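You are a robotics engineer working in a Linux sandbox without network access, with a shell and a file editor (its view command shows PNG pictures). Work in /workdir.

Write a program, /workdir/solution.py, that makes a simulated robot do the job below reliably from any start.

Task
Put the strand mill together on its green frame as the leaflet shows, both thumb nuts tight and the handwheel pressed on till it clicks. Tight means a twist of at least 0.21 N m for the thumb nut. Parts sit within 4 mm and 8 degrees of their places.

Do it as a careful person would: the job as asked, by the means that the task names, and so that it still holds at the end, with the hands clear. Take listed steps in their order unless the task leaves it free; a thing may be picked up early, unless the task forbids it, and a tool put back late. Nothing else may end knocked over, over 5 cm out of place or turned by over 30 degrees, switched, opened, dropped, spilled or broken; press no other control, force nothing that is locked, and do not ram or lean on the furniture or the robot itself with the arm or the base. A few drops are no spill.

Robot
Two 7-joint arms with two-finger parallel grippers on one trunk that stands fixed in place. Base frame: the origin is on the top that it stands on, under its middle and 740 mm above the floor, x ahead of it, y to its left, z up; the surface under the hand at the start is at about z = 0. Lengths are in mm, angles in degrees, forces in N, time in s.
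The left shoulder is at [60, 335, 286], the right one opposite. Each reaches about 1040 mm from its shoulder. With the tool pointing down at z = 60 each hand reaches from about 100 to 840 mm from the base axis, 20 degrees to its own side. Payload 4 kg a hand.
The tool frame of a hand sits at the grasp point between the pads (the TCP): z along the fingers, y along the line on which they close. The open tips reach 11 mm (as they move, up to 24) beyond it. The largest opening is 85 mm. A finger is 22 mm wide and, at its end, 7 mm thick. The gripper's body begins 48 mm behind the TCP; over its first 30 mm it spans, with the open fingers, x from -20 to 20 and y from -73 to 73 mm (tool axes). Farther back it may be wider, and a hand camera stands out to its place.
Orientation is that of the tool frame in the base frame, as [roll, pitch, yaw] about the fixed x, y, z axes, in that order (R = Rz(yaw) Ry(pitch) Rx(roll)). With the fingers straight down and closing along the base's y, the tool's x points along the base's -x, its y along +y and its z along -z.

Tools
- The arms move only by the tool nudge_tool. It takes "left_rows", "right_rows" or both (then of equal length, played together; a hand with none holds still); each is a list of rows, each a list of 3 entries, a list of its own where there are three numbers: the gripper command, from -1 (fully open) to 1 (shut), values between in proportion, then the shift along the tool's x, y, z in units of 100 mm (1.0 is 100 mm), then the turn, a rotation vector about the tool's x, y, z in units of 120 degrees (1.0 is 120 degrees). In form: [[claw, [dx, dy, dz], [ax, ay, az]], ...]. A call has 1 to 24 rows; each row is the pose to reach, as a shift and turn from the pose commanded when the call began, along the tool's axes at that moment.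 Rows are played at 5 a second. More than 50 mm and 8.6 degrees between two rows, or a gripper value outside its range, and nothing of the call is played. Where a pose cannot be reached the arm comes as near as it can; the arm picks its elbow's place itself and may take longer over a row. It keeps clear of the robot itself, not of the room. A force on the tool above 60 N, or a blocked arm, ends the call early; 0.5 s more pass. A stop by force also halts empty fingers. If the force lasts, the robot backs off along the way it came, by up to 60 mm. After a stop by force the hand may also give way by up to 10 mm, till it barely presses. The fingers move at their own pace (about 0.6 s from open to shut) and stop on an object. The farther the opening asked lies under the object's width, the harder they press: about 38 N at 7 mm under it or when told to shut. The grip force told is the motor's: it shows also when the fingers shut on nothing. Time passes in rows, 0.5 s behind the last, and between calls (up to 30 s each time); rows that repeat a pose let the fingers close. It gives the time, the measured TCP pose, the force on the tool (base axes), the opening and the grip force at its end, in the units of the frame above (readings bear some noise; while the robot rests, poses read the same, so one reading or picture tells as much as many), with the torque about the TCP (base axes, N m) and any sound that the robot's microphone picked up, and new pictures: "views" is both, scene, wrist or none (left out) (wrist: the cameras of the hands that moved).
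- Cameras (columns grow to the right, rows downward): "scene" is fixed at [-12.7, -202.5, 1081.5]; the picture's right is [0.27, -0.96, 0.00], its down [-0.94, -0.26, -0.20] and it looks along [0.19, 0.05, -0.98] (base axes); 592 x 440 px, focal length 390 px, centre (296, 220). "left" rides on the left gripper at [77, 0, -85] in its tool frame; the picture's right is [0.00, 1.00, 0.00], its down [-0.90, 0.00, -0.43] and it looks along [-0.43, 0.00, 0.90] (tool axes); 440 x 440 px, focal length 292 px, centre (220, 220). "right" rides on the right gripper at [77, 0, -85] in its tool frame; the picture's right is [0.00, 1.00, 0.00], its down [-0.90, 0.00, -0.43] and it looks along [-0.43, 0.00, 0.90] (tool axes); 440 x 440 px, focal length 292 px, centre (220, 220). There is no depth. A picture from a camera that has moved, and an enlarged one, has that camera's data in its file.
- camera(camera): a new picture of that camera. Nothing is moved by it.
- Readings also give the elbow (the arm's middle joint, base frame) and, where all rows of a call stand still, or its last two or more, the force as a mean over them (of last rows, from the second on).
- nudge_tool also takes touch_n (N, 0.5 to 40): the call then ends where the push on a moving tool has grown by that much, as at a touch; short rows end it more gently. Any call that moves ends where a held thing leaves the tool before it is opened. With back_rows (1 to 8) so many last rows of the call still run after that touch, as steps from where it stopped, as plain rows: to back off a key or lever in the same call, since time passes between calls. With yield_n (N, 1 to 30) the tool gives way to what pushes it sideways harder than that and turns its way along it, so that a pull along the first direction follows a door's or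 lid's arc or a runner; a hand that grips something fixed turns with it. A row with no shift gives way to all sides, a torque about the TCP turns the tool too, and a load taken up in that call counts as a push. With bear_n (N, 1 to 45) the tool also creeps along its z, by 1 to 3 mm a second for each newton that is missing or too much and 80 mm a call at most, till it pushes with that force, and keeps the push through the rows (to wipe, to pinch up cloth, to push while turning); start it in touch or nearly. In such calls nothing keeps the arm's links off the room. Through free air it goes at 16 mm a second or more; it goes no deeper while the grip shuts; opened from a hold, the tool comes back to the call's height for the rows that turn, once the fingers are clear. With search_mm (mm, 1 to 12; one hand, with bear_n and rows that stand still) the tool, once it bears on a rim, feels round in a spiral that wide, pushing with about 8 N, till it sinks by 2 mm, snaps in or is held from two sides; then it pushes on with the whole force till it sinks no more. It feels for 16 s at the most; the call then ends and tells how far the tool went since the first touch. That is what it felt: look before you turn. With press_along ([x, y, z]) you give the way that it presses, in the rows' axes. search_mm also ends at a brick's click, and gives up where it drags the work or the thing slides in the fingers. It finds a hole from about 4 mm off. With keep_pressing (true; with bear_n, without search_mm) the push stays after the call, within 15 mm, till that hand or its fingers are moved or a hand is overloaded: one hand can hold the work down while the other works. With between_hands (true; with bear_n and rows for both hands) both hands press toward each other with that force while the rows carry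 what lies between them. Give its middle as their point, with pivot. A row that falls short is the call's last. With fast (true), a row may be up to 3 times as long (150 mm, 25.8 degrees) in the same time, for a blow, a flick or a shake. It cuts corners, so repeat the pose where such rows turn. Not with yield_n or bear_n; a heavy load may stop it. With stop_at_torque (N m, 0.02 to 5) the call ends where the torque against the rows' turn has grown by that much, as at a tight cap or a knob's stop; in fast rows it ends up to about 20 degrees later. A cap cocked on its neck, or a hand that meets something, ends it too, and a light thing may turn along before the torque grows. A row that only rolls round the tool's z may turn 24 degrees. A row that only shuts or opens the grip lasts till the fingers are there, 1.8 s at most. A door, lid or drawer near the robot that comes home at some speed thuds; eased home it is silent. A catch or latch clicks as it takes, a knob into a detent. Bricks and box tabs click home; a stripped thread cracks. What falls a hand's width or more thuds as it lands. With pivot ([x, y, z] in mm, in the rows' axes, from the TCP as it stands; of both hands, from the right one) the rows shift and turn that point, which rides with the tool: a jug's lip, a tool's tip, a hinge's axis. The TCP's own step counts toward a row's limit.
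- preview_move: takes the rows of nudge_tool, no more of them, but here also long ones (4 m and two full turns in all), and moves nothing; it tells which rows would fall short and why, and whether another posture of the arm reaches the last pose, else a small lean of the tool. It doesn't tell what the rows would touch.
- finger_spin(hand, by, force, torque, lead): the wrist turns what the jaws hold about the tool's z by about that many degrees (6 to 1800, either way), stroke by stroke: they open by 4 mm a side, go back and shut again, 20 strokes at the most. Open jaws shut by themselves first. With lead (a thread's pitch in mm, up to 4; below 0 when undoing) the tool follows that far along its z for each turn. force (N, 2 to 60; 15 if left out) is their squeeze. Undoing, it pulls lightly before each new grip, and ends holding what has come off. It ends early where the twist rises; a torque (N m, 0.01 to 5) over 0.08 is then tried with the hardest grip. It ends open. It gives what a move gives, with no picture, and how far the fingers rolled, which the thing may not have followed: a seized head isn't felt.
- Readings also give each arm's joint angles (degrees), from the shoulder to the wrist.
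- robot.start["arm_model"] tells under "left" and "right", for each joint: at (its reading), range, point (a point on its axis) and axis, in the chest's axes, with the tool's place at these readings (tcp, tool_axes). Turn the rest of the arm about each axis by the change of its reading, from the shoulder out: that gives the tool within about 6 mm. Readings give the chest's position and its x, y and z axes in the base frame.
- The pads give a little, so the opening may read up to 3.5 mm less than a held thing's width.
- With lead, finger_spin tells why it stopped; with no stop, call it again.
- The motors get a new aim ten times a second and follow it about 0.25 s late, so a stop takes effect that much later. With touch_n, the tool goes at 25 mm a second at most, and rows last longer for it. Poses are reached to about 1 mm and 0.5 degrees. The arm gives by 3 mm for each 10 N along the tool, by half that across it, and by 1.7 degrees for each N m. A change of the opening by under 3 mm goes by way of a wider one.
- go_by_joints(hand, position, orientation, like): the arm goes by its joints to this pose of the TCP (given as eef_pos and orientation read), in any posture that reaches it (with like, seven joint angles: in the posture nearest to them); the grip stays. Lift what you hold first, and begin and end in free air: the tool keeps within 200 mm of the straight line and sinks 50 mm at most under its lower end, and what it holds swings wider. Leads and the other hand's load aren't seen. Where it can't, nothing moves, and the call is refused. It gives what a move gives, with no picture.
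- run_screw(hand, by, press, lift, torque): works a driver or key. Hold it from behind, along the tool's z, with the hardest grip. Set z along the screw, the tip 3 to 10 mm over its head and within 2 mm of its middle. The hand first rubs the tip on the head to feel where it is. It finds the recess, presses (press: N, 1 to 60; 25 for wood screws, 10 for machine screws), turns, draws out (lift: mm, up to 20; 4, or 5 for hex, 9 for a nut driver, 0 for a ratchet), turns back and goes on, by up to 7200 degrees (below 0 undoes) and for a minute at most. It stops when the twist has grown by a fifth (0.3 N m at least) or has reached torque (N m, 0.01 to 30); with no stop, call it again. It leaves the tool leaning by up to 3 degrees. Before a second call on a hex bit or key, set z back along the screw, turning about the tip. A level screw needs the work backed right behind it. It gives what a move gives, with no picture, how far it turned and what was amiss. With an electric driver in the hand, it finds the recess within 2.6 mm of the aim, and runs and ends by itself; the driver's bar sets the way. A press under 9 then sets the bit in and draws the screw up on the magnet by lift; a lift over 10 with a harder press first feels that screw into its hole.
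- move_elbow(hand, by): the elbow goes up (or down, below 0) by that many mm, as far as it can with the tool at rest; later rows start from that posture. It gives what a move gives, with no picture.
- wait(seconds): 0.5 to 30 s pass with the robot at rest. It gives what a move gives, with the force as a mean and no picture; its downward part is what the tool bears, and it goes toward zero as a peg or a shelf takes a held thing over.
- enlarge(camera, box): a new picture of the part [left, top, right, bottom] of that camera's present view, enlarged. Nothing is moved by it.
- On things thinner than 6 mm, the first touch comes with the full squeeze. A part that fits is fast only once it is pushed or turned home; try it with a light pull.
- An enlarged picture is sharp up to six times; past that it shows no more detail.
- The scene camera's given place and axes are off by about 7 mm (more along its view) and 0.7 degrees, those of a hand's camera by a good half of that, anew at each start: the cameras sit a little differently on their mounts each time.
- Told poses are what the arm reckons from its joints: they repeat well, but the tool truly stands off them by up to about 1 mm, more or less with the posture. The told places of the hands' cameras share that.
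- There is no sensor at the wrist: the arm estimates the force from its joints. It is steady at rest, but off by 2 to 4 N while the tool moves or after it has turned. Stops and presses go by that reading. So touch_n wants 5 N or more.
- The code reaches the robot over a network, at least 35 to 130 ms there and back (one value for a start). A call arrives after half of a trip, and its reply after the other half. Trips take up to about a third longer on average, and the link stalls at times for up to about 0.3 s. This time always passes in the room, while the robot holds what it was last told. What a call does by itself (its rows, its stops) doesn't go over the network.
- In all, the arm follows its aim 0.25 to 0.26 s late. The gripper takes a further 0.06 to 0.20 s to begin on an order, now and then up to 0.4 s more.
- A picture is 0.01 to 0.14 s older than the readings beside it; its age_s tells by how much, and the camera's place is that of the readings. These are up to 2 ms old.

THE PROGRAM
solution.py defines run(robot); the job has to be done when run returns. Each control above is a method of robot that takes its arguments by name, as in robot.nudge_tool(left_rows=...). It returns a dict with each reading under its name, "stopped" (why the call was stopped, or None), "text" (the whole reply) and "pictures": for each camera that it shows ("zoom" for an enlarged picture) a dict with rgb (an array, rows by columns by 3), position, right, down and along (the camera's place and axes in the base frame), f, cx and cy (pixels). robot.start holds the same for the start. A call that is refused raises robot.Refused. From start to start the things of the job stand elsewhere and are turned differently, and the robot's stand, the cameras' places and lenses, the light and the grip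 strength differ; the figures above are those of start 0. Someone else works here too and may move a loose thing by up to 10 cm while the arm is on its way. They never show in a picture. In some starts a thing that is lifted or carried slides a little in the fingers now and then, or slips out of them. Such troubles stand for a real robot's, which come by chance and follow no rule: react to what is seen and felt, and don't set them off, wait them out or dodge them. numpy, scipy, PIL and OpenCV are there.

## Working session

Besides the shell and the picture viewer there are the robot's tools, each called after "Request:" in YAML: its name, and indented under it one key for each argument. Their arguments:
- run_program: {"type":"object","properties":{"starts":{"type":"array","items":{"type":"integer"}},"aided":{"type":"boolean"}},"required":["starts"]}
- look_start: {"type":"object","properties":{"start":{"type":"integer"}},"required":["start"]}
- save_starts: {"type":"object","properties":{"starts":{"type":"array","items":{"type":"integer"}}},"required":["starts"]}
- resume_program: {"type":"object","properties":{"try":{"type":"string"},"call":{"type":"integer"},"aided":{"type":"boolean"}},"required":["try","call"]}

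Start 0 reads:
clock: 0.0
left_eef_pos: [445.4, 115.9, 307.7]
left_orientation: [180.0, 0.0, -179.9]
left_wrist_force: [0.0, 0.0, 0.0]
left_torque: [0.0, 0.0, 0.0]
left_grip_width: 85.0
left_finger_force: 0.1
left_joint angles: [0.8, 23.9, -42.7, 82.7, 16.2, 79.6, 136.1]
left_elbow: [225.8, 334.9, 672.1]
right_eef_pos: [396.3, -233.0, 391.3]
right_orientation: [179.9, 0.0, -179.8]
right_wrist_force: [0.0, 0.0, 0.0]
right_torque: [0.0, 0.0, 0.0]
right_grip_width: 85.0
right_finger_force: 0.1
right_joint angles: [-43.5, 21.0, -84.4, 84.4, 20.8, 93.1, 140.8]
right_elbow: [158.0, -438.0, 680.9]
chest position: [-0.1, 0.0, 285.8]
chest axes: [[1.0, 0.0004, 0.0], [-0.0004, 1.0, 0.0], [0.0, 0.0, 1.0]]
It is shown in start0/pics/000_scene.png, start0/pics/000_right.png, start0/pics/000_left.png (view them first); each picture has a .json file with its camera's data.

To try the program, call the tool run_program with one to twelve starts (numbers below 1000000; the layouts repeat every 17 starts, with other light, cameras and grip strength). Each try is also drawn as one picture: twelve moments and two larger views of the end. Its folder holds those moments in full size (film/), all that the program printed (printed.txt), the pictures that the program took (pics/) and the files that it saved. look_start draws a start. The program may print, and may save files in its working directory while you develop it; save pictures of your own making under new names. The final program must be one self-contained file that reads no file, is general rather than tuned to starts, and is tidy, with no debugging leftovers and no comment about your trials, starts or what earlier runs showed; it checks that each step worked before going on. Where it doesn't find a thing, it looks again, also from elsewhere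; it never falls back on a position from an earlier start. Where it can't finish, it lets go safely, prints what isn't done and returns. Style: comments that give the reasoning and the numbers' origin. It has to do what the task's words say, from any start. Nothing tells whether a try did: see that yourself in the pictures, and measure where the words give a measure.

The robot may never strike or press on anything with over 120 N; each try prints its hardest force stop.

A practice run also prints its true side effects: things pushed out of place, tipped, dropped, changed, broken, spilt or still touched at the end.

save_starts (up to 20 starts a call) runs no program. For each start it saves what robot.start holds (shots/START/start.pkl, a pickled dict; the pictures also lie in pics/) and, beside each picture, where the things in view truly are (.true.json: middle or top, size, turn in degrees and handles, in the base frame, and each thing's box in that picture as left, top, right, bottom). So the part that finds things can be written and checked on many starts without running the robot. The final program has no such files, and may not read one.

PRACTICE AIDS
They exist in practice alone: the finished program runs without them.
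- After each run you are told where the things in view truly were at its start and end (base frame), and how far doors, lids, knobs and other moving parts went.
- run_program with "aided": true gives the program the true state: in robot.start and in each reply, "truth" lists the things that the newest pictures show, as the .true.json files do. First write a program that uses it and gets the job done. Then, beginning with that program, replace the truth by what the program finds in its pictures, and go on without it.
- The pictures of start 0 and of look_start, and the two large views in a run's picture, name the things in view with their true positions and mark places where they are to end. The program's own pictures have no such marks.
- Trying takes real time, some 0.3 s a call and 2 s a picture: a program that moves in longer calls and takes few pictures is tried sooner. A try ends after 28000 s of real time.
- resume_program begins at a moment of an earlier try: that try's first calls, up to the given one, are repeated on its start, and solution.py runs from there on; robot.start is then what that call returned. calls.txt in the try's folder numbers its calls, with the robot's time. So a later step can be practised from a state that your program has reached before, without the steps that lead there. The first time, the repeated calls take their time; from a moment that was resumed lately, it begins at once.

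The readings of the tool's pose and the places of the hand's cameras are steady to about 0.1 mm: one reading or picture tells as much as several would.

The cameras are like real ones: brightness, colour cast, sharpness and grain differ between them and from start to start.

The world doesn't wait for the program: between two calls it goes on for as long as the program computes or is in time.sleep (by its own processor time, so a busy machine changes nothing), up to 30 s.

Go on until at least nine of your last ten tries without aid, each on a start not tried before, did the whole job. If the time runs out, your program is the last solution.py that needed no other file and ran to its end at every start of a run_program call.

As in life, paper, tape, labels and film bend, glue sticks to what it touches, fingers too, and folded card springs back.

```bash
cd /workdir; ls -laR . | head -50; cat start0/pics/*.json; nproc; free -g
```

```text
.:
total 16
drwxr-xr-x  4 agent agent 4096 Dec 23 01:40 .
drwxr-xr-x 22 root  root  4096 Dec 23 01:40 ..
drwxr-xr-x  2 agent agent 4096 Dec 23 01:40 pics
drwxr-xr-x  3 agent agent 4096 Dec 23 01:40 start0

./pics:
total 8
drwxr-xr-x 2 agent agent 4096 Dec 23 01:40 .
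drwxr-xr-x 4 agent agent 4096 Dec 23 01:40 ..

./start0:
total 12
drwxr-xr-x 3 agent agent 4096 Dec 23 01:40 .
drwxr-xr-x 4 agent agent 4096 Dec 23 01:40 ..
drwxr-xr-x 2 agent agent 4096 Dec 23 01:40 pics

./start0/pics:
total 984
drwxr-xr-x 2 agent agent   4096 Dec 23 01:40 .
drwxr-xr-x 3 agent agent   4096 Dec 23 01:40 ..
-rw-r--r-- 1 agent agent    191 Jan  1  1970 000_left.json
-rw-r--r-- 1 agent agent 264636 Jan  1  1970 000_left.png
-rw-r--r-- 1 agent agent    191 Jan  1  1970 000_right.json
-rw-r--r-- 1 agent agent 314945 Jan  1  1970 000_right.png
-rw-r--r-- 1 agent agent    197 Jan  1  1970 000_scene.json
-rw-r--r-- 1 agent agent 403258 Jan  1  1970 000_scene.png
{"position": [368.2, 116.1, 391.8], "right": [-0.002, 1.0, -0.0012], "down": [0.902, 0.0023, 0.4316], "along": [0.4316, -0.0003, -0.902], "f": 291.9, "cx": 220.0, "cy": 220.0, "age_s": 0.088}{"position": [318.4, -234.0, 476.7], "right": [-0.003, 1.0, 0.0012], "down": [0.9019, 0.0021, 0.4321], "along": [0.432, 0.0024, -0.9019], "f": 291.9, "cx": 220.0, "cy": 220.0, "age_s": 0.086}{"position": [-12.7, -202.5, 1081.5], "right": [0.2666, -0.9638, 0.0], "down": [-0.9442, -0.2612, -0.2005], "along": [0.1933, 0.0535, -0.9797], "f": 390.1, "cx": 296.0, "cy": 220.0, "age_s": 0.091}2
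               total        used        free      shared  buff/cache   available
Mem:               3           0           3           0           0           3
Swap:              0           0           0
```

View /workdir/start0/pics/000_scene.png

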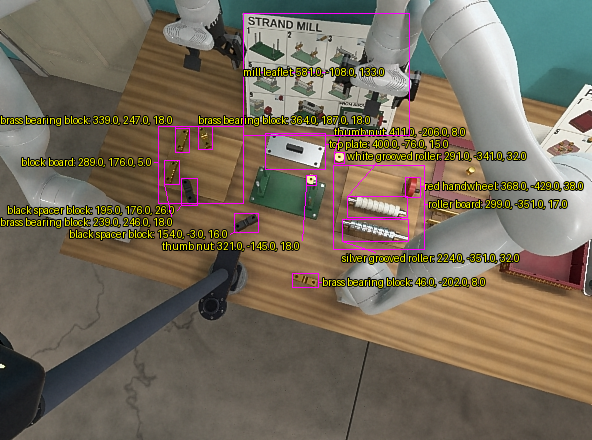

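View /workdir/start0/pics/000_right.png

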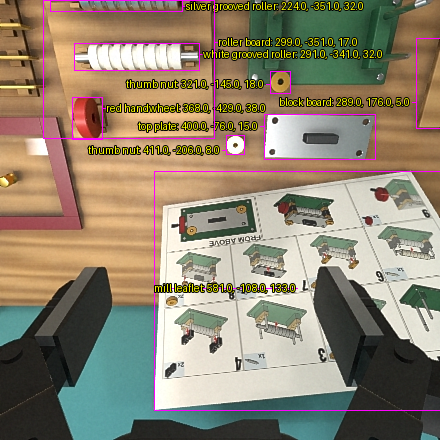

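View /workdir/start0/pics/000_left.png

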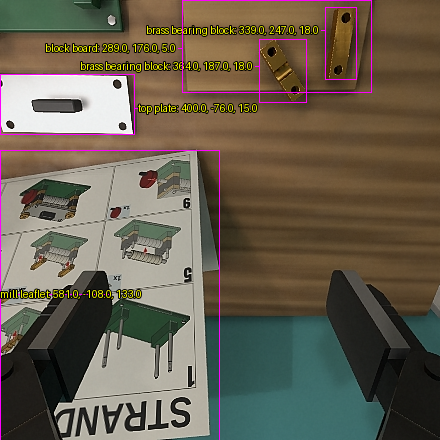

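Request:
save_starts:
  starts: [0,1,2,3,4,5,6,7,8,9,10,11,12,13,14,15,16]

```text
shots/0: start.pkl, pics/000_scene.true.json, pics/000_right.true.json, pics/000_left.true.json
shots/1: start.pkl, pics/000_scene.true.json, pics/000_right.true.json, pics/000_left.true.json
shots/2: start.pkl, pics/000_scene.true.json, pics/000_right.true.json, pics/000_left.true.json
shots/3: start.pkl, pics/000_scene.true.json, pics/000_right.true.json, pics/000_left.true.json
shots/4: start.pkl, pics/000_scene.true.json, pics/000_right.true.json, pics/000_left.true.json
shots/5: start.pkl, pics/000_scene.true.json, pics/000_right.true.json, pics/000_left.true.json
shots/6: start.pkl, pics/000_scene.true.json, pics/000_right.true.json, pics/000_left.true.json
shots/7: start.pkl, pics/000_scene.true.json, pics/000_right.true.json, pics/000_left.true.json
shots/8: start.pkl, pics/000_scene.true.json, pics/000_right.true.json, pics/000_left.true.json
shots/9: start.pkl, pics/000_scene.true.json, pics/000_right.true.json, pics/000_left.true.json
shots/10: start.pkl, pics/000_scene.true.json, pics/000_right.true.json, pics/000_left.true.json
shots/11: start.pkl, pics/000_scene.true.json, pics/000_right.true.json, pics/000_left.true.json
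shots/12: start.pkl, pics/000_scene.true.json, pics/000_right.true.json, pics/000_left.true.json
shots/13: start.pkl, pics/000_scene.true.json, pics/000_right.true.json, pics/000_left.true.json
shots/14: start.pkl, pics/000_scene.true.json, pics/000_right.true.json, pics/000_left.true.json
shots/15: start.pkl, pics/000_scene.true.json, pics/000_right.true.json, pics/000_left.true.json
shots/16: start.pkl, pics/000_scene.true.json, pics/000_right.true.json, pics/000_left.true.json
```

```bash
cd /workdir; ls -R shots | head -30; cat shots/0/pics/*scene.true.json; python3 -c "
import pickle
d=pickle.load(open('shots/0/start.pkl','rb'))
for k,v in d.items():
    if k!='pictures': print(k,v)
"; python3 -c "import cv2,scipy,numpy,sys;print(cv2.__version__,scipy.__version__,numpy.__version__,sys.version)"; pip list 2>/dev/null; which gcc g++ clang
```

```text
shots:
0
1
10
11
12
13
14
15
16
2
3
4
5
6
7
8
9

shots/0:
pics
start.pkl

shots/0/pics:
000_left.json
000_left.png
000_left.true.json
000_right.json
000_right.png
000_right.true.json
{"time_s": 0.0, "things": [{"name": "brass bearing block", "centre": [46.0, -202.0, 8.0], "size": [18.0, 66.0, 15.0], "yaw": 177.0, "tilt": 0, "foot_top_z": [0.0, 15.0], "box": [292, 273, 318, 287]}, {"name": "black spacer block", "centre": [195.0, 176.0, 26.0], "size": [18.0, 66.0, 31.0], "yaw": -56.0, "tilt": 0, "foot_top_z": [10.0, 41.0], "box": [181, 178, 197, 205]}, {"name": "brass bearing block", "centre": [239.0, 246.0, 18.0], "size": [18.0, 66.0, 15.0], "yaw": -90.0, "tilt": 180, "foot_top_z": [10.0, 25.0], "box": [164, 160, 179, 184]}, {"name": "brass bearing block", "centre": [364.0, 187.0, 18.0], "size": [18.0, 66.0, 15.0], "yaw": -52.0, "tilt": 0, "foot_top_z": [10.0, 25.0], "box": [198, 126, 212, 149]}, {"name": "black spacer block",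 "centre": [154.0, -3.0, 16.0], "size": [18.0, 66.0, 31.0], "yaw": -136.0, "tilt": 0, "foot_top_z": [0.0, 31.0], "box": [234, 213, 258, 232]}, {"name": "brass bearing block", "centre": [339.0, 247.0, 18.0], "size": [18.0, 66.0, 15.0], "yaw": -90.0, "tilt": 180, "foot_top_z": [10.0, 25.0], "box": [175, 128, 189, 152]}, {"name": "top plate", "centre": [400.0, -76.0, 15.0], "size": [164.0, 66.0, 29.0], "yaw": -91.0, "tilt": 0, "foot_top_z": [0.0, 29.0], "box": [265, 133, 325, 169]}, {"name": "silver grooved roller", "centre": [224.0, -351.0, 32.0], "size": [30.0, 30.0, 182.0], "yaw": 4.0, "tilt": 90, "foot_top_z": [17.0, 47.0], "box": [342, 219, 408, 241]}, {"name": "white grooved roller", "centre": [291.0, -341.0, 32.0], "size": [30.0, 30.0, 164.0], "yaw": -3.0, "tilt": 90, "foot_top_z": [17.0, 47.0], "box": [347, 196, 407, 217]}, {"name": "thumb nut", "centre": [321.0, -145.0, 18.0], "size": [28.0, 28.0, 15.0], "yaw": 176.0, "tilt": 0, "foot_top_z": [10.0, 25.0], "box": [306, 175, 316, 185]}, {"name": "thumb nut", "centre": [411.0, -206.0, 8.0], "size": [28.0, 28.0, 15.0], "yaw": 73.0, "tilt": 0, "foot_top_z": [0.0, 15.0], "box": [334, 152, 344, 163]}, {"name": "red handwheel", "centre": [368.0, -429.0, 38.0], "size": [56.0, 56.0, 38.0], "yaw": -179.0, "tilt": 90, "foot_top_z": [9.0, 67.0], "box": [405, 177, 420, 197]}, {"name": "mill leaflet", "centre": [581.0, -108.0, 133.0], "size": [420.0, 193.0, 265.0], "yaw": -81.0, "tilt": 0, "foot_top_z": [0.0, 265.0], "box": [243, 13, 409, 135]}, {"name": "block board", "centre": [289.0, 176.0, 5.0], "size": [200.0, 190.0, 10.0], "yaw": -90.0, "tilt": 0, "foot_top_z": [0.0, 10.0], "box": [158, 126, 243, 203]}, {"name": "roller board", "centre": [299.0, -351.0, 17.0], "size": [220.0, 200.0, 34.0], "yaw": -89.0, "tilt": 0, "foot_top_z":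 [0.0, 34.0], "box": [333, 165, 424, 249]}]}stopped None
text clock: 0.0
left_eef_pos: [445.4, 115.9, 307.7]
left_orientation: [180.0, 0.0, -179.9]
left_wrist_force: [0.0, 0.0, 0.0]
left_torque: [0.0, 0.0, 0.0]
left_grip_width: 85.0
left_finger_force: 0.1
left_joint angles: [0.8, 23.9, -42.7, 82.7, 16.2, 79.6, 136.1]
left_elbow: [225.8, 334.9, 672.1]
right_eef_pos: [396.3, -233.0, 391.3]
right_orientation: [179.9, 0.0, -179.8]
right_wrist_force: [0.0, 0.0, 0.0]
right_torque: [0.0, 0.0, 0.0]
right_grip_width: 85.0
right_finger_force: 0.1
right_joint angles: [-43.5, 21.0, -84.4, 84.4, 20.8, 93.1, 140.8]
right_elbow: [158.0, -438.0, 680.9]
chest position: [-0.1, 0.0, 285.8]
chest axes: [[1.0, 0.0004, 0.0], [-0.0004, 1.0, 0.0], [0.0, 0.0, 1.0]]
clock 0.0
left_eef_pos [445.4, 115.9, 307.7]
left_orientation [180.0, 0.0, -179.9]
left_wrist_force [0.0, 0.0, 0.0]
left_torque [0.0, 0.0, 0.0]
left_grip_width 85.0
left_finger_force 0.1
left_joint angles [0.8, 23.9, -42.7, 82.7, 16.2, 79.6, 136.1]
left_elbow [225.8, 334.9, 672.1]
right_eef_pos [396.3, -233.0, 391.3]
right_orientation [179.9, 0.0, -179.8]
right_wrist_force [0.0, 0.0, 0.0]
right_torque [0.0, 0.0, 0.0]
right_grip_width 85.0
right_finger_force 0.1
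right_joint angles [-43.5, 21.0, -84.4, 84.4, 20.8, 93.1, 140.8]
right_elbow [158.0, -438.0, 680.9]
chest position [-0.1, 0.0, 285.8]
chest axes [[1.0, 0.0004, 0.0], [-0.0004, 1.0, 0.0], [0.0, 0.0, 1.0]]
arm_model {'left': {'at': [0.76, 23.89, -42.66, 82.74, 16.21, 79.63, 136.06], 'range': [[-175.0, 175.0], [-126.0, 126.0], [-175.0, 175.0], [2.0, 145.0], [-175.0, 175.0], [-117.0, 117.0], [-175.0, 175.0]], 'point': [[60.0, 330.0, -128.3], [60.1, 335.4, 0.0], [145.4, 340.6, 192.4], [226.6, 334.9, 386.5], [370.4, 188.1, 350.7], [445.4, 115.8, 331.7], [445.3, 115.7, 164.2]], 'axis': [[0.0, 0.0, -1.0], [0.0132, 0.9999, 0.0], [0.405, -0.0053, 0.9143], [0.6293, 0.7271, -0.2745], [0.7092, -0.6817, -0.18], [0.693, 0.7209, 0.0002], [0.0002, 0.0001, -1.0]], 'slides': [False, False, False, False, False, False, False], 'tcp': [445.3, 115.7, 22.2], 'tool_axes': [[-1.0, -0.0012, -0.0002], [-0.0012, 1.0, 0.0001], [0.0002, 0.0001, -1.0]]}, 'right': {'at': [-43.46, 21.0, -84.44, 84.43, 20.84, 93.11, 140.78], 'range': [[-175.0, 175.0], [-126.0, 126.0], [-175.0, 175.0], [2.0, 145.0], [-175.0, 175.0], [-117.0, 117.0], [-175.0, 175.0]], 'point': [[60.0, -330.0, -128.3], [56.3, -333.9, 0.0], [106.6, -390.4, 196.4], [157.5, -437.7, 395.1], [314.5, -301.2, 409.1], [396.2, -234.0, 415.1], [396.1, -233.5, 247.6]], 'axis': [[0.0, 0.0, 1.0], [0.6879, 0.7258, 0.0], [-0.2601, 0.2465, -0.9336], [-0.6078, 0.7095, 0.3566], [-0.772, -0.6332, -0.0561], [-0.6342, 0.7732, 0.0016], [-0.0004, -0.0024, 1.0]], 'slides': [False, False, False, False, False, False, False], 'tcp': [396.2, -233.1, 105.6], 'tool_axes': [[-1.0, -0.0024, -0.0004], [-0.0024, 1.0, 0.0024], [0.0004, 0.0024, -1.0]]}}
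4.12.0 1.16.1 2.3.5 3.13.15 (main, Aug  5 2026, 12:25:43) [GCC 15.3.0]which: no gcc in (/usr/local/sbin:/usr/local/bin:/usr/sbin:/usr/bin:/sbin:/bin)
which: no g++ in (/usr/local/sbin:/usr/local/bin:/usr/sbin:/usr/bin:/sbin:/bin)
which: no clang in (/usr/local/sbin:/usr/local/bin:/usr/sbin:/usr/bin:/sbin:/bin)
```

```bash
cd /workdir; mkdir -p tmp; python3 -c "
import json,cv2,numpy as np
for s in range(17):
    t=json.load(open(f'shots/{s}/pics/000_scene.true.json'))
    print('---',s, open(f'shots/{s}/pics/000_scene.json').read())
    for th in sorted(t['things'],key=lambda a:a['name']): print('  ',th['name'],th['centre'],th['size'],th['yaw'],th['tilt'],{k:v for k,v in th.items() if k not in ('name','centre','size','yaw','tilt','foot_top_z','box')} or '')
ims=[cv2.imread(f'shots/{s}/pics/000_scene.png') for s in range(17)]
ims.append(ims[0]*0)
for k in range(3):
    cv2.imwrite(f'tmp/m{k}.png',np.vstack([np.hstack(ims[k*6:k*6+3]),np.hstack(ims[k*6+3:k*6+6])]))
"
```

```text
--- 0 {"position": [-12.7, -202.5, 1081.5], "right": [0.2666, -0.9638, 0.0], "down": [-0.9442, -0.2612, -0.2005], "along": [0.1933, 0.0535, -0.9797], "f": 390.1, "cx": 296.0, "cy": 220.0, "age_s": 0.091}
   black spacer block [195.0, 176.0, 26.0] [18.0, 66.0, 31.0] -56.0 0 
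   black spacer block [154.0, -3.0, 16.0] [18.0, 66.0, 31.0] -136.0 0 
   block board [289.0, 176.0, 5.0] [200.0, 190.0, 10.0] -90.0 0 
   brass bearing block [46.0, -202.0, 8.0] [18.0, 66.0, 15.0] 177.0 0 
   brass bearing block [239.0, 246.0, 18.0] [18.0, 66.0, 15.0] -90.0 180 
   brass bearing block [364.0, 187.0, 18.0] [18.0, 66.0, 15.0] -52.0 0 
   brass bearing block [339.0, 247.0, 18.0] [18.0, 66.0, 15.0] -90.0 180 
   mill leaflet [581.0, -108.0, 133.0] [420.0, 193.0, 265.0] -81.0 0 
   red handwheel [368.0, -429.0, 38.0] [56.0, 56.0, 38.0] -179.0 90 
   roller board [299.0, -351.0, 17.0] [220.0, 200.0, 34.0] -89.0 0 
   silver grooved roller [224.0, -351.0, 32.0] [30.0, 30.0, 182.0] 4.0 90 
   thumb nut [321.0, -145.0, 18.0] [28.0, 28.0, 15.0] 176.0 0 
   thumb nut [411.0, -206.0, 8.0] [28.0, 28.0, 15.0] 73.0 0 
   top plate [400.0, -76.0, 15.0] [164.0, 66.0, 29.0] -91.0 0 
   white grooved roller [291.0, -341.0, 32.0] [30.0, 30.0, 164.0] -3.0 90 
--- 1 {"position": [-31.7, 10.5, 1114.5], "right": [0.3162, -0.9487, 0.0], "down": [-0.9147, -0.3049, -0.2651], "along": [0.2515, 0.0838, -0.9642], "f": 425.6, "cx": 296.0, "cy": 220.0, "age_s": 0.046}
   black spacer block [223.0, 120.0, 26.0] [18.0, 66.0, 31.0] 146.0 0 
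   block board [311.0, 381.0, 5.0] [200.0, 190.0, 10.0] -105.0 0 
   brass bearing block [59.0, 216.0, 8.0] [18.0, 66.0, 15.0] 1.0 0 
   brass bearing block [281.0, 462.0, 18.0] [18.0, 66.0, 15.0] -105.0 180 
   brass bearing block [90.0, 45.0, 8.0] [18.0, 66.0, 15.0] -6.0 0 
   brass bearing block [377.0, 436.0, 18.0] [18.0, 66.0, 15.0] -105.0 180 
   mill leaflet [549.0, 132.0, 133.0] [420.0, 193.0, 265.0] -90.0 0 
   red handwheel [328.0, -206.0, 38.0] [56.0, 56.0, 38.0] 179.0 90 
   roller board [261.0, -125.0, 17.0] [220.0, 200.0, 34.0] -91.0 0 
   silver grooved roller [186.0, -122.0, 32.0] [30.0, 30.0, 182.0] 2.0 90 
   thumb nut [420.0, -116.0, 8.0] [28.0, 28.0, 15.0] -89.0 0 
   thumb nut [369.0, 30.0, 8.0] [28.0, 28.0, 15.0] -179.0 0 
   top plate [351.0, 149.0, 15.0] [164.0, 66.0, 29.0] -80.0 0 
   white grooved roller [253.0, -115.0, 32.0] [30.0, 30.0, 164.0] -5.0 90 
--- 2 {"position": [-200.1, 411.2, 923.8], "right": [-0.5559, -0.8312, 0.0], "down": [-0.6916, 0.4625, -0.5547], "along": [0.4611, -0.3084, -0.832], "f": 604.4, "cx": 296.0, "cy": 220.0, "age_s": 0.045}
   black spacer block [518.0, 344.0, 16.0] [18.0, 66.0, 31.0] 104.0 0 
   black spacer block [111.0, 176.0, 16.0] [18.0, 66.0, 31.0] 126.0 0 
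   block board [270.0, 374.0, 5.0] [200.0, 190.0, 10.0] -72.0 0 
   brass bearing block [340.0, 303.0, 18.0] [18.0, 66.0, 15.0] -163.0 0 
   brass bearing block [200.0, 425.0, 18.0] [18.0, 66.0, 15.0] -72.0 180 
   brass bearing block [196.0, 144.0, 14.0] [18.0, 66.0, 15.0] 130.0 12 
   brass bearing block [295.0, 456.0, 18.0] [18.0, 66.0, 15.0] -72.0 180 
   gold divider [327.0, -375.0, 22.0] [180.0, 3.0, 28.0] -90.0 180 
   mill leaflet [590.0, 69.0, 133.0] [420.0, 193.0, 265.0] -80.0 0 
   red handwheel [330.0, -217.0, 38.0] [56.0, 56.0, 38.0] 177.0 90 
   roller board [266.0, -134.0, 17.0] [220.0, 200.0, 34.0] -93.0 0 
   silver grooved roller [191.0, -129.0, 32.0] [30.0, 30.0, 182.0] 0.0 90 
   thumb nut [469.0, -207.0, 8.0] [28.0, 28.0, 15.0] -29.0 0 
   thumb nut [283.0, 147.0, 18.0] [28.0, 28.0, 15.0] -157.0 0 
   top plate [393.0, 99.0, 15.0] [164.0, 66.0, 29.0] -85.0 0 
   white grooved roller [259.0, -124.0, 32.0] [30.0, 30.0, 164.0] -6.0 90 
--- 3 {"position": [-73.3, 137.0, 1047.6], "right": [-0.5279, -0.8493, 0.0], "down": [-0.7802, 0.4849, -0.3952], "along": [0.3356, -0.2086, -0.9186], "f": 442.2, "cx": 296.0, "cy": 220.0, "age_s": 0.055}
   black spacer block [90.0, -217.0, 16.0] [18.0, 66.0, 31.0] 33.0 0 
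   black spacer block [464.0, 71.0, 16.0] [18.0, 66.0, 31.0] 141.0 0 
   brass bearing block [411.0, 188.0, 8.0] [18.0, 66.0, 15.0] 135.0 0 
   brass bearing block [124.0, 171.0, 18.0] [18.0, 66.0, 15.0] -78.0 180 
   brass bearing block [107.0, 11.0, 17.0] [18.0, 66.0, 15.0] 122.0 16 
   brass bearing block [221.0, 191.0, 18.0] [18.0, 66.0, 15.0] -78.0 180 Traceback (most recent call last):
  File "<string>", line 6, in <module>
    for th in sorted(t['things'],key=lambda a:a['name']): print('  ',th['name'],th['centre'],th['size'],th['yaw'],th['tilt'],{k:v for k,v in th.items() if k not in ('name','centre','size','yaw','tilt','foot_top_z','box')} or '')
                                                                                             ~~^^^^^^^^
KeyError: 'size'
```

View /workdir/tmp/m0.png

```text
The path /workdir/tmp/m0.png does not exist. Please provide a valid path.
```

View /workdir/tmp/m1.png

```text
The path /workdir/tmp/m1.png does not exist. Please provide a valid path.
```

View /workdir/tmp/m2.png

```text
The path /workdir/tmp/m2.png does not exist. Please provide a valid path.
```

```bash
cd /workdir; mkdir -p tmp; python3 -c "
import json,cv2,numpy as np
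for s in range(3,17):
    t=json.load(open(f'shots/{s}/pics/000_scene.true.json'))
    print('---',s)
    for th in sorted(t['things'],key=lambda a:a['name']): print('  ',th['name'],[int(v) for v in th.get('centre',[])],th.get('yaw'),th.get('tilt'),{k:v for k,v in th.items() if k not in ('name','centre','size','yaw','tilt','foot_top_z','box')} or '')
ims=[cv2.imread(f'shots/{s}/pics/000_scene.png') for s in range(17)]
ims.append(ims[0]*0)
for k in range(3):
    cv2.imwrite(f'tmp/m{k}.png',np.vstack([np.hstack(ims[k*6:k*6+3]),np.hstack(ims[k*6+3:k*6+6])]))
"
```

```text
--- 3
   black spacer block [90, -217, 16] 33.0 0 
   black spacer block [464, 71, 16] 141.0 0 
   brass bearing block [411, 188, 8] 135.0 0 
   brass bearing block [124, 171, 18] -78.0 180 
   brass bearing block [107, 11, 17] 122.0 16 
   brass bearing block [221, 191, 18] -78.0 180 
   light switch rocker [685, 164, 503] None None {'handles': [[686.0, 164.0, 483.0]], 'moves': 'turns', 'axis': [0.0, -1.0, 0.0], 'pivot': [687.0, 164.0, 503.0], 'now': 7.0, 'shut_open': [-7.0, 7.0]}
   mill leaflet [537, -210, 133] -86.0 0 
   red handwheel [323, -461, 38] 178.0 90 
   roller board [258, -380, 17] -92.0 0 
   second light switch rocker [685, 137, 503] None None {'handles': [[686.0, 137.0, 483.0]], 'moves': 'turns', 'axis': [0.0, -1.0, 0.0], 'pivot': [687.0, 137.0, 503.0], 'now': 7.0, 'shut_open': [-7.0, 7.0]}
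   silver grooved roller [183, -376, 32] 1.0 90 
   thumb nut [-7, -236, 8] -141.0 0 
   thumb nut [383, -374, 8] 139.0 0 
   top plate [354, -151, 15] -90.0 0 
   white grooved roller [250, -369, 32] -5.0 90 
--- 4
   black spacer block [-7, 213, 16] 83.0 0 
   black spacer block [230, 193, 26] -12.0 0 
   block board [275, 251, 5] -89.0 0 
   brass bearing block [78, 99, 8] 166.0 0 
   brass bearing block [225, 321, 18] -89.0 180 
   brass bearing block [431, 277, 8] 174.0 0 
   brass bearing block [325, 322, 18] -89.0 180 
   mill leaflet [555, -89, 133] -93.0 0 
   red handwheel [334, -302, 38] -179.0 90 
   roller board [265, -224, 17] -89.0 0 
   silver grooved roller [190, -224, 32] 4.0 90 
   thumb nut [404, -170, 8] 118.0 0 
   thumb nut [109, -21, 8] -127.0 0 
   top plate [347, 27, 15] -89.0 0 
   white grooved roller [257, -214, 32] -3.0 90 
--- 5
   black spacer block [105, 20, 16] 107.0 0 
   black spacer block [213, -21, 26] -79.0 0 
   block board [262, 254, 5] -89.0 0 
   brass bearing block [291, 426, 8] 145.0 0 
   brass bearing block [211, 324, 18] -89.0 180 
   brass bearing block [356, 159, 18] -151.0 0 
   brass bearing block [311, 325, 18] -89.0 180 
   mill leaflet [537, 48, 133] -79.0 0 
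   red handwheel [337, -326, 38] 177.0 90 
   roller board [273, -243, 17] -93.0 0 
   silver grooved roller [198, -238, 32] 2.0 90 
   thumb nut [325, -243, 18] 156.0 0 
   thumb nut [307, -100, 8] 0.0 0 
   top plate [326, 25, 15] -92.0 0 
   white grooved roller [265, -233, 32] -5.0 90 
--- 6
   black spacer block [106, 519, 26] 57.0 0 
   black spacer block [202, 364, 23] -110.0 13 
   brass bearing block [416, 654, 8] 119.0 0 
   brass bearing block [95, 600, 18] -50.0 180 
   brass bearing block [151, 303, 8] 126.0 0 
   brass bearing block [172, 664, 18] -50.0 180 
   gold divider [327, -175, 22] -90.0 180 
   gold divider [291, -175, 22] -90.0 180 
   gold divider [255, -175, 22] -90.0 0 
   red handwheel [289, -13, 38] -180.0 90 
   roller board [220, 66, 17] -90.0 0 
   silver grooved roller [145, 67, 32] 3.0 90 
   thumb nut [357, 522, 8] -42.0 0 
   thumb nut [453, 175, 8] -107.0 0 
   top plate [374, 335, 15] -96.0 0 
   white grooved roller [212, 76, 32] -3.0 90 
--- 7
   black spacer block [376, 69, 26] 94.0 0 
   black spacer block [462, 332, 16] -106.0 0 
   block board [339, 147, 5] -82.0 0 
   brass bearing block [149, 122, 8] -66.0 0 
   brass bearing block [280, 209, 18] -82.0 180 
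   brass bearing block [194, -124, 14] 96.0 11 
   brass bearing block [380, 223, 18] -82.0 180 
   mill leaflet [624, -70, 133] -87.0 0 
   red handwheel [365, -396, 38] -172.0 90 
   roller board [286, -327, 17] -82.0 0 
   silver grooved roller [212, -338, 32] 12.0 90 
   thumb nut [290, -71, 18] -137.0 0 
   thumb nut [450, -235, 8] 134.0 0 
   top plate [429, -70, 15] -84.0 0 
   white grooved roller [277, -319, 32] 5.0 90 
   window lid [465, -575, 17] -90.0 0 
--- 8
   black spacer block [161, -119, 16] -177.0 0 
   black spacer block [278, -88, 26] 152.0 0 
   block board [350, 166, 5] -93.0 0 
   brass bearing block [201, 38, 8] -14.0 0 
   brass bearing block [304, 238, 18] -93.0 180 
   brass bearing block [208, 321, 8] 56.0 0 
   brass bearing block [404, 233, 18] -93.0 180 
   mill leaflet [603, -53, 133] -95.0 0 
   red handwheel [344, -423, 38] -180.0 90 
   roller board [275, -344, 17] -90.0 0 
   silver grooved roller [200, -343, 32] 4.0 90 
   thumb nut [525, -336, 8] 104.0 0 
   thumb nut [133, -191, 8] -168.0 0 
   top plate [397, -124, 15] -84.0 0 
   white grooved roller [267, -334, 32] -3.0 90 
   window lid [465, -575, 17] -90.0 0 
--- 9
   black spacer block [126, 183, 16] 135.0 0 
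   black spacer block [310, -51, 26] -86.0 0 
   block board [303, 193, 5] -98.0 0 
   brass bearing block [139, -20, 8] 103.0 0 
   brass bearing block [263, 270, 18] -98.0 180 
   brass bearing block [207, 357, 8] 129.0 0 
   brass bearing block [362, 256, 18] -98.0 180 
   mill leaflet [606, -72, 133] -86.0 0 
   red handwheel [371, -366, 38] 178.0 90 
   roller board [305, -284, 17] -92.0 0 
   silver grooved roller [230, -280, 32] 1.0 90 
   thumb nut [223, 94, 11] -1.0 44 
   thumb nut [446, -286, 8] -155.0 0 
   top plate [130, -149, 15] 74.0 0 
   white grooved roller [298, -273, 32] -6.0 90 
--- 10
   black spacer block [445, 469, 16] 77.0 0 
   black spacer block [217, 492, 16] -46.0 0 
   block board [296, 333, 5] -88.0 0 
   brass bearing block [137, 137, 8] 84.0 0 
   brass bearing block [244, 401, 18] -88.0 180 
   brass bearing block [376, 233, 17] 130.0 22 
   brass bearing block [344, 405, 18] -88.0 180 
   mill leaflet [601, 188, 133] -93.0 0 
   red handwheel [291, -211, 38] -171.0 90 
   roller board [211, -143, 17] -81.0 0 
   silver grooved roller [137, -154, 32] 12.0 90 
   thumb nut [267, 218, 14] 0.0 90 
   thumb nut [392, -234, 8] -64.0 0 
   top plate [404, 63, 15] -94.0 0 
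   white grooved roller [202, -135, 32] 6.0 90 
--- 11
   black spacer block [265, -26, 26] -178.0 0 
   black spacer block [364, 152, 26] -167.0 0 
   block board [344, 209, 5] -104.0 0 
   brass bearing block [134, 80, 8] 47.0 0 
   brass bearing block [313, 289, 18] -104.0 180 
   brass bearing block [274, 175, 18] -164.0 0 
   brass bearing block [410, 264, 18] -104.0 180 
   mill leaflet [605, -94, 133] -86.0 0 
   red handwheel [436, -329, 38] -171.0 90 
   roller board [356, -261, 17] -81.0 0 
   silver grooved roller [282, -271, 32] 12.0 90 
   thumb nut [121, -32, 8] 89.0 0 
   thumb nut [216, -68, 18] 114.0 0 
   top plate [378, -30, 15] 87.0 0 
   white grooved roller [347, -252, 32] 5.0 90 
--- 12
   black spacer block [188, 83, 16] -155.0 0 
   black spacer block [412, 304, 16] 106.0 0 
   block board [255, 267, 5] -91.0 0 
   brass bearing block [175, 3, 8] 76.0 0 
   brass bearing block [206, 338, 18] -91.0 180 
   brass bearing block [264, 209, 18] 110.0 0 
   brass bearing block [306, 336, 18] -91.0 180 
   mill leaflet [609, 31, 133] -94.0 0 
   red handwheel [368, -314, 38] -178.0 90 
   roller board [297, -237, 17] -88.0 0 
   silver grooved roller [222, -239, 32] 5.0 90 
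   thumb nut [152, -61, 8] -96.0 0 
   thumb nut [366, -78, 8] 66.0 0 
   top plate [421, 62, 15] -87.0 0 
   white grooved roller [289, -228, 32] -1.0 90 
--- 13
   black spacer block [105, -3, 16] -149.0 0 
   black spacer block [51, 151, 16] 15.0 0 
   block board [257, 195, 5] -90.0 0 
   brass bearing block [443, 270, 8] 125.0 0 
   brass bearing block [207, 265, 18] -90.0 180 
   brass bearing block [305, 76, 9] 115.0 90 
   brass bearing block [307, 265, 18] -90.0 180 
   light switch rocker [685, 264, 503] None None {'handles': [[686.0, 264.0, 483.0]], 'moves': 'turns', 'axis': [0.0, -1.0, 0.0], 'pivot': [687.0, 264.0, 503.0], 'now': 7.0, 'shut_open': [-7.0, 7.0]}
   mill leaflet [565, -8, 133] -86.0 0 
   red handwheel [339, -371, 38] -177.0 90 
   second light switch rocker [685, 237, 503] None None {'handles': [[686.0, 237.0, 483.0]], 'moves': 'turns', 'axis': [0.0, -1.0, 0.0], 'pivot': [687.0, 237.0, 503.0], 'now': 7.0, 'shut_open': [-7.0, 7.0]}
   silver grooved roller [192, -298, 32] 6.0 90 
   thumb nut [414, -191, 8] -163.0 0 
   thumb nut [68, -187, 8] -57.0 0 
   top plate [375, -20, 15] -84.0 0 
   white grooved roller [258, -286, 32] 0.0 90 
--- 14
   black spacer block [37, 144, 16] -12.0 0 
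   black spacer block [251, 293, 26] -172.0 0 
   block board [310, 372, 5] -106.0 0 
   brass bearing block [262, 145, 18] 119.0 0 
   brass bearing block [281, 453, 18] -106.0 180 
   brass bearing block [114, 67, 8] 74.0 0 
   brass bearing block [377, 426, 18] -106.0 180 
   mill leaflet [608, -1, 133] -92.0 0 
   red handwheel [289, -237, 38] -179.0 90 
   roller board [221, -158, 17] -89.0 0 
   silver grooved roller [146, -158, 32] 4.0 90 
   thumb nut [437, 163, 8] -169.0 0 
   thumb nut [148, 118, 8] -176.0 0 
   top plate [384, 20, 15] -97.0 0 
   white grooved roller [212, -148, 32] -3.0 90 
--- 15
   black spacer block [107, -46, 16] 143.0 0 
   black spacer block [437, 151, 16] 31.0 0 
   block board [286, 271, 5] -82.0 0 
   brass bearing block [96, 50, 8] 157.0 0 
   brass bearing block [227, 333, 18] -82.0 180 
   brass bearing block [65, 141, 8] 2.0 0 
   brass bearing block [326, 348, 18] -82.0 180 
   gold divider [327, -475, 22] -90.0 180 
   mill leaflet [609, -54, 133] -95.0 0 
   red handwheel [387, -326, 38] 171.0 90 
   roller board [332, -237, 17] -99.0 0 
   silver grooved roller [258, -224, 32] -6.0 90 
   thumb nut [96, -155, 8] -142.0 0 
   thumb nut [283, 9, 18] 82.0 0 
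   top plate [399, -5, 15] -73.0 0 
   white grooved roller [326, -225, 32] -12.0 90 
--- 16
   black spacer block [260, 17, 26] -159.0 0 
   black spacer block [378, 125, 16] 82.0 0 
   block board [291, 272, 5] -84.0 0 
   brass bearing block [18, 115, 8] 20.0 0 
   brass bearing block [233, 336, 18] -84.0 180 
   brass bearing block [121, 61, 8] 65.0 0 
   brass bearing block [333, 347, 18] -84.0 180 
   mill leaflet [563, 20, 133] -89.0 0 
   red handwheel [396, -305, 38] 178.0 90 
   roller board [330, -224, 17] -92.0 0 
   silver grooved roller [255, -221, 32] 1.0 90 
   thumb nut [426, 173, 8] -73.0 0 
   thumb nut [42, -94, 8] -66.0 0 
   top plate [388, 2, 15] -93.0 0 
   white grooved roller [323, -214, 32] -5.0 90 
```

View /workdir/tmp/m0.png

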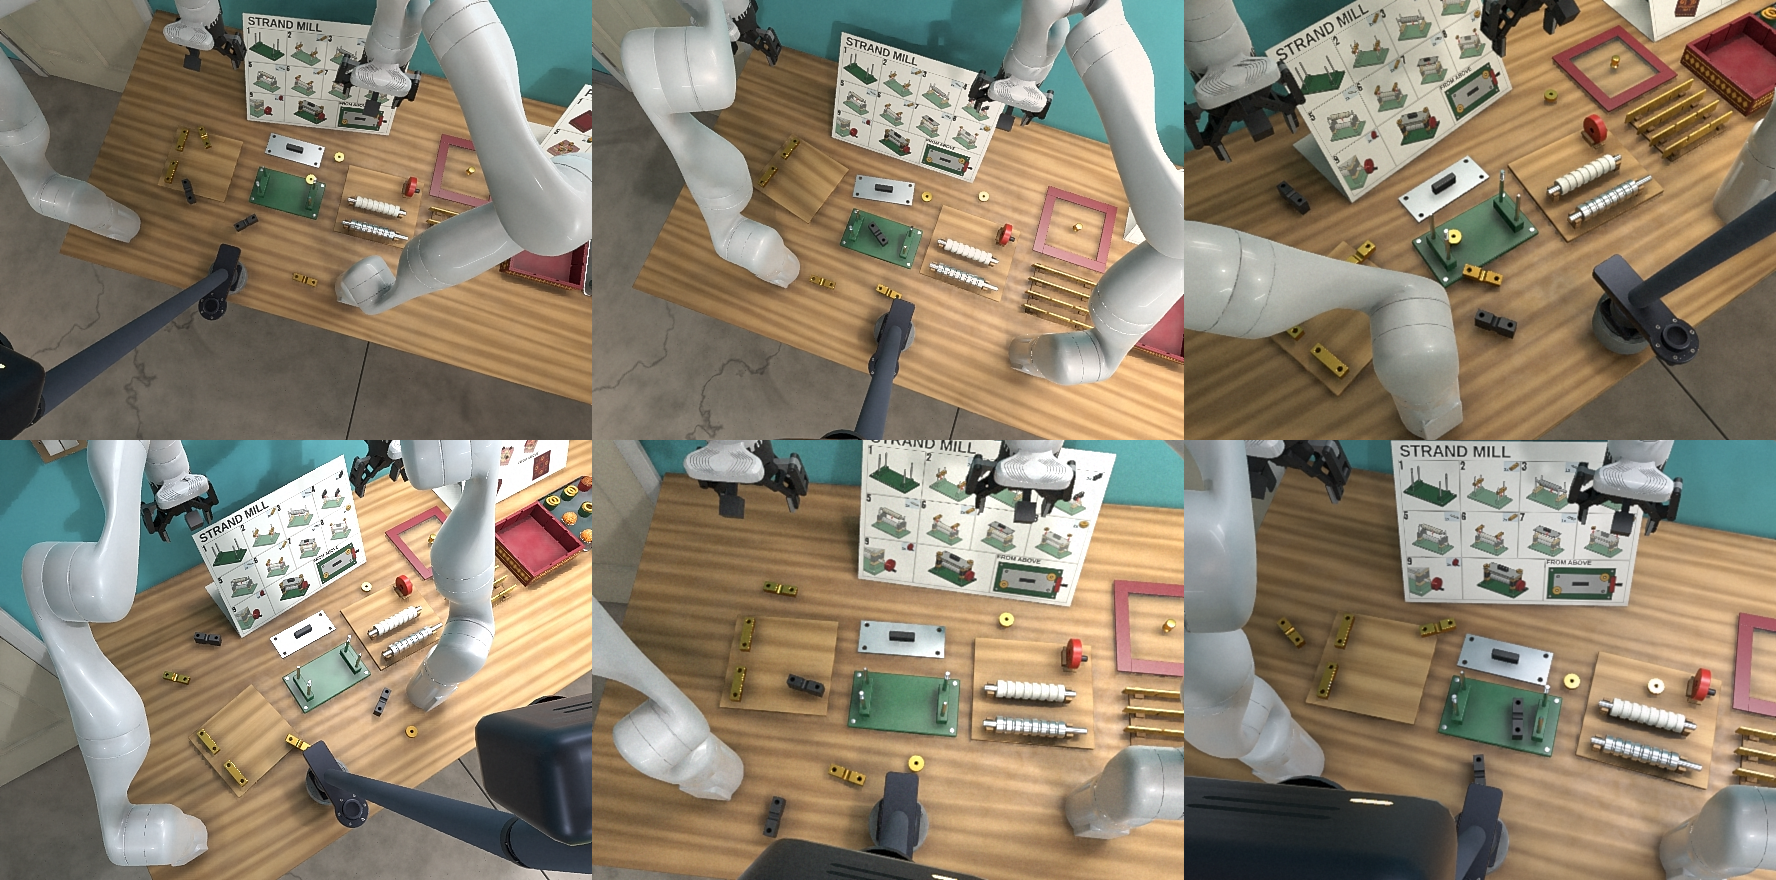

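View /workdir/tmp/m1.png

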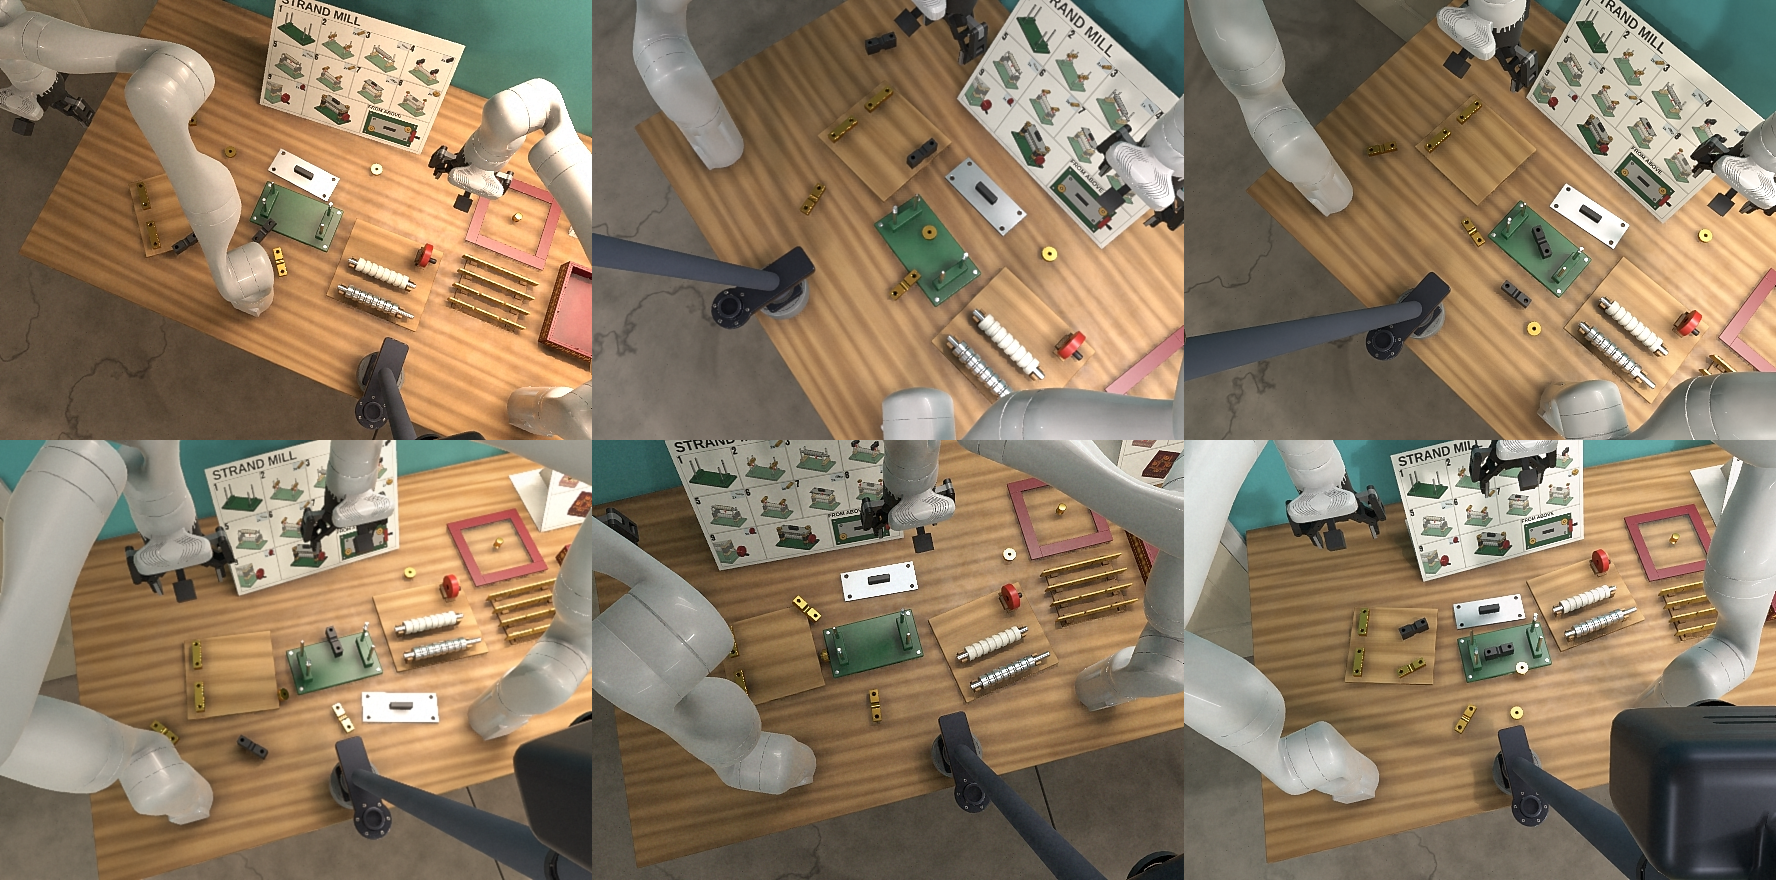

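View /workdir/tmp/m2.png

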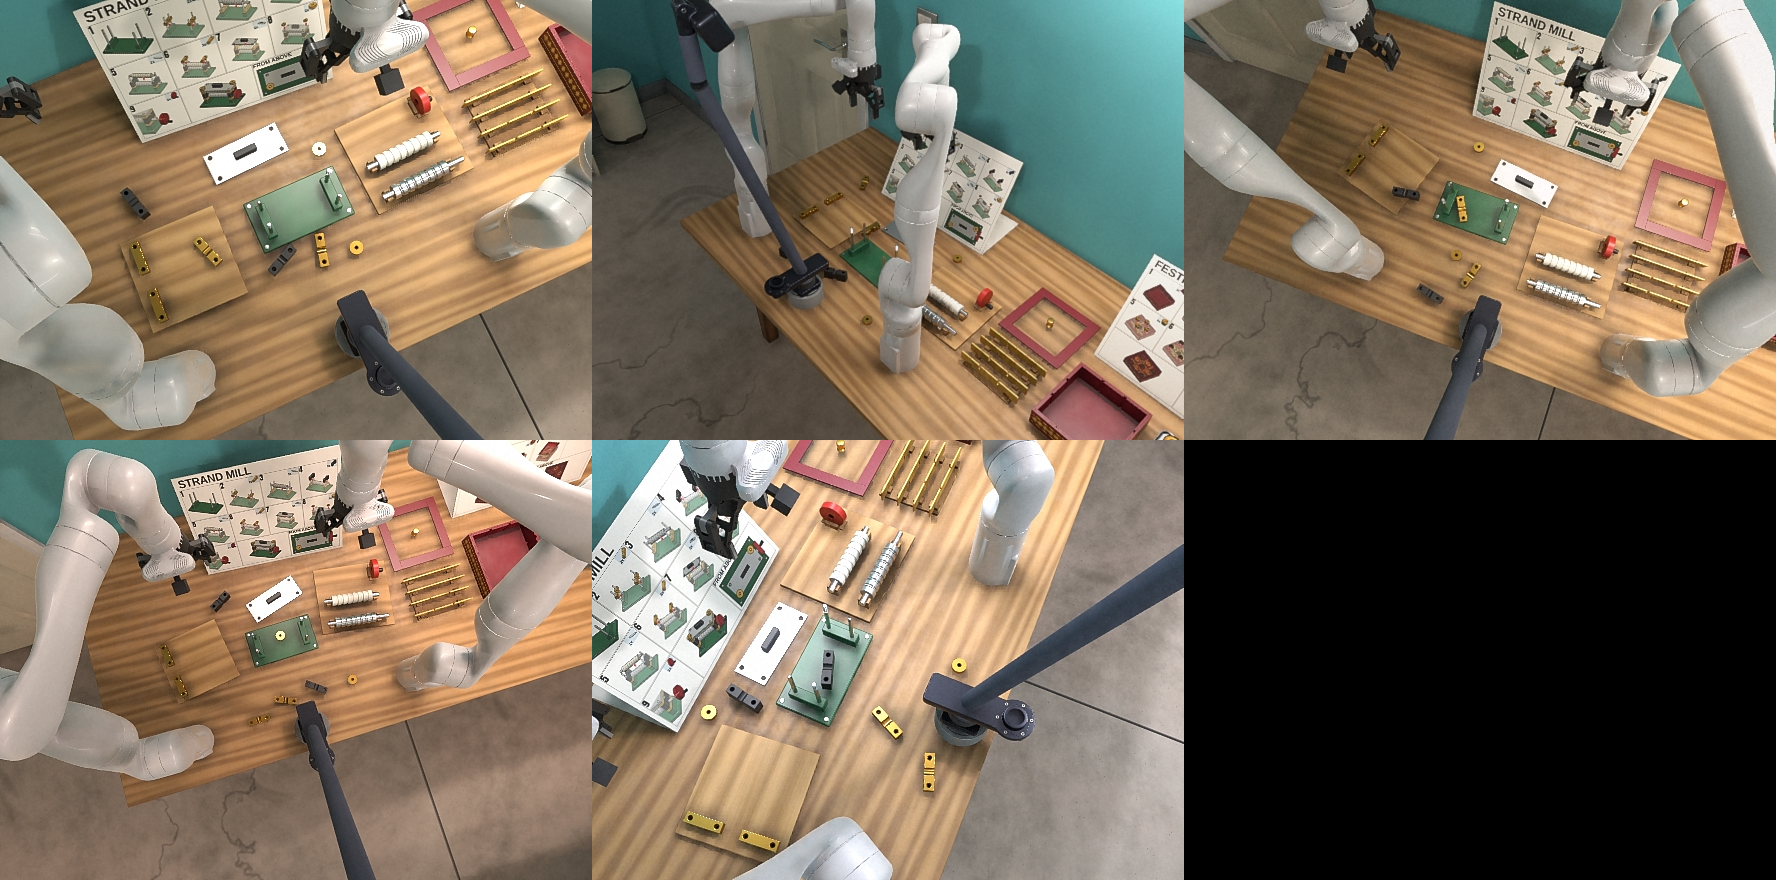

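```bash
cd /workdir; cat > solution.py <<'E'
import numpy as np, cv2
def run(robot):
    def z(name,box):
        r=robot.enlarge(camera='scene',box=box)
        p=r['pictures']['zoom']
        print(name,p['rgb'].shape,{k:v for k,v in p.items() if k!='rgb'}, r['text'], r.keys())
        cv2.imwrite(name+'.png',p['rgb'][:,:,::-1])
    z('all',[255,0,470,160])
    z('a',[265,10,365,90])
    z('b',[355,30,455,125])
    z('c',[260,70,360,140])
    z('d',[345,95,435,160])
    z('frame',[240,140,360,260])
    z('roll',[325,210,450,330])
E
```

```text
(no output)
```

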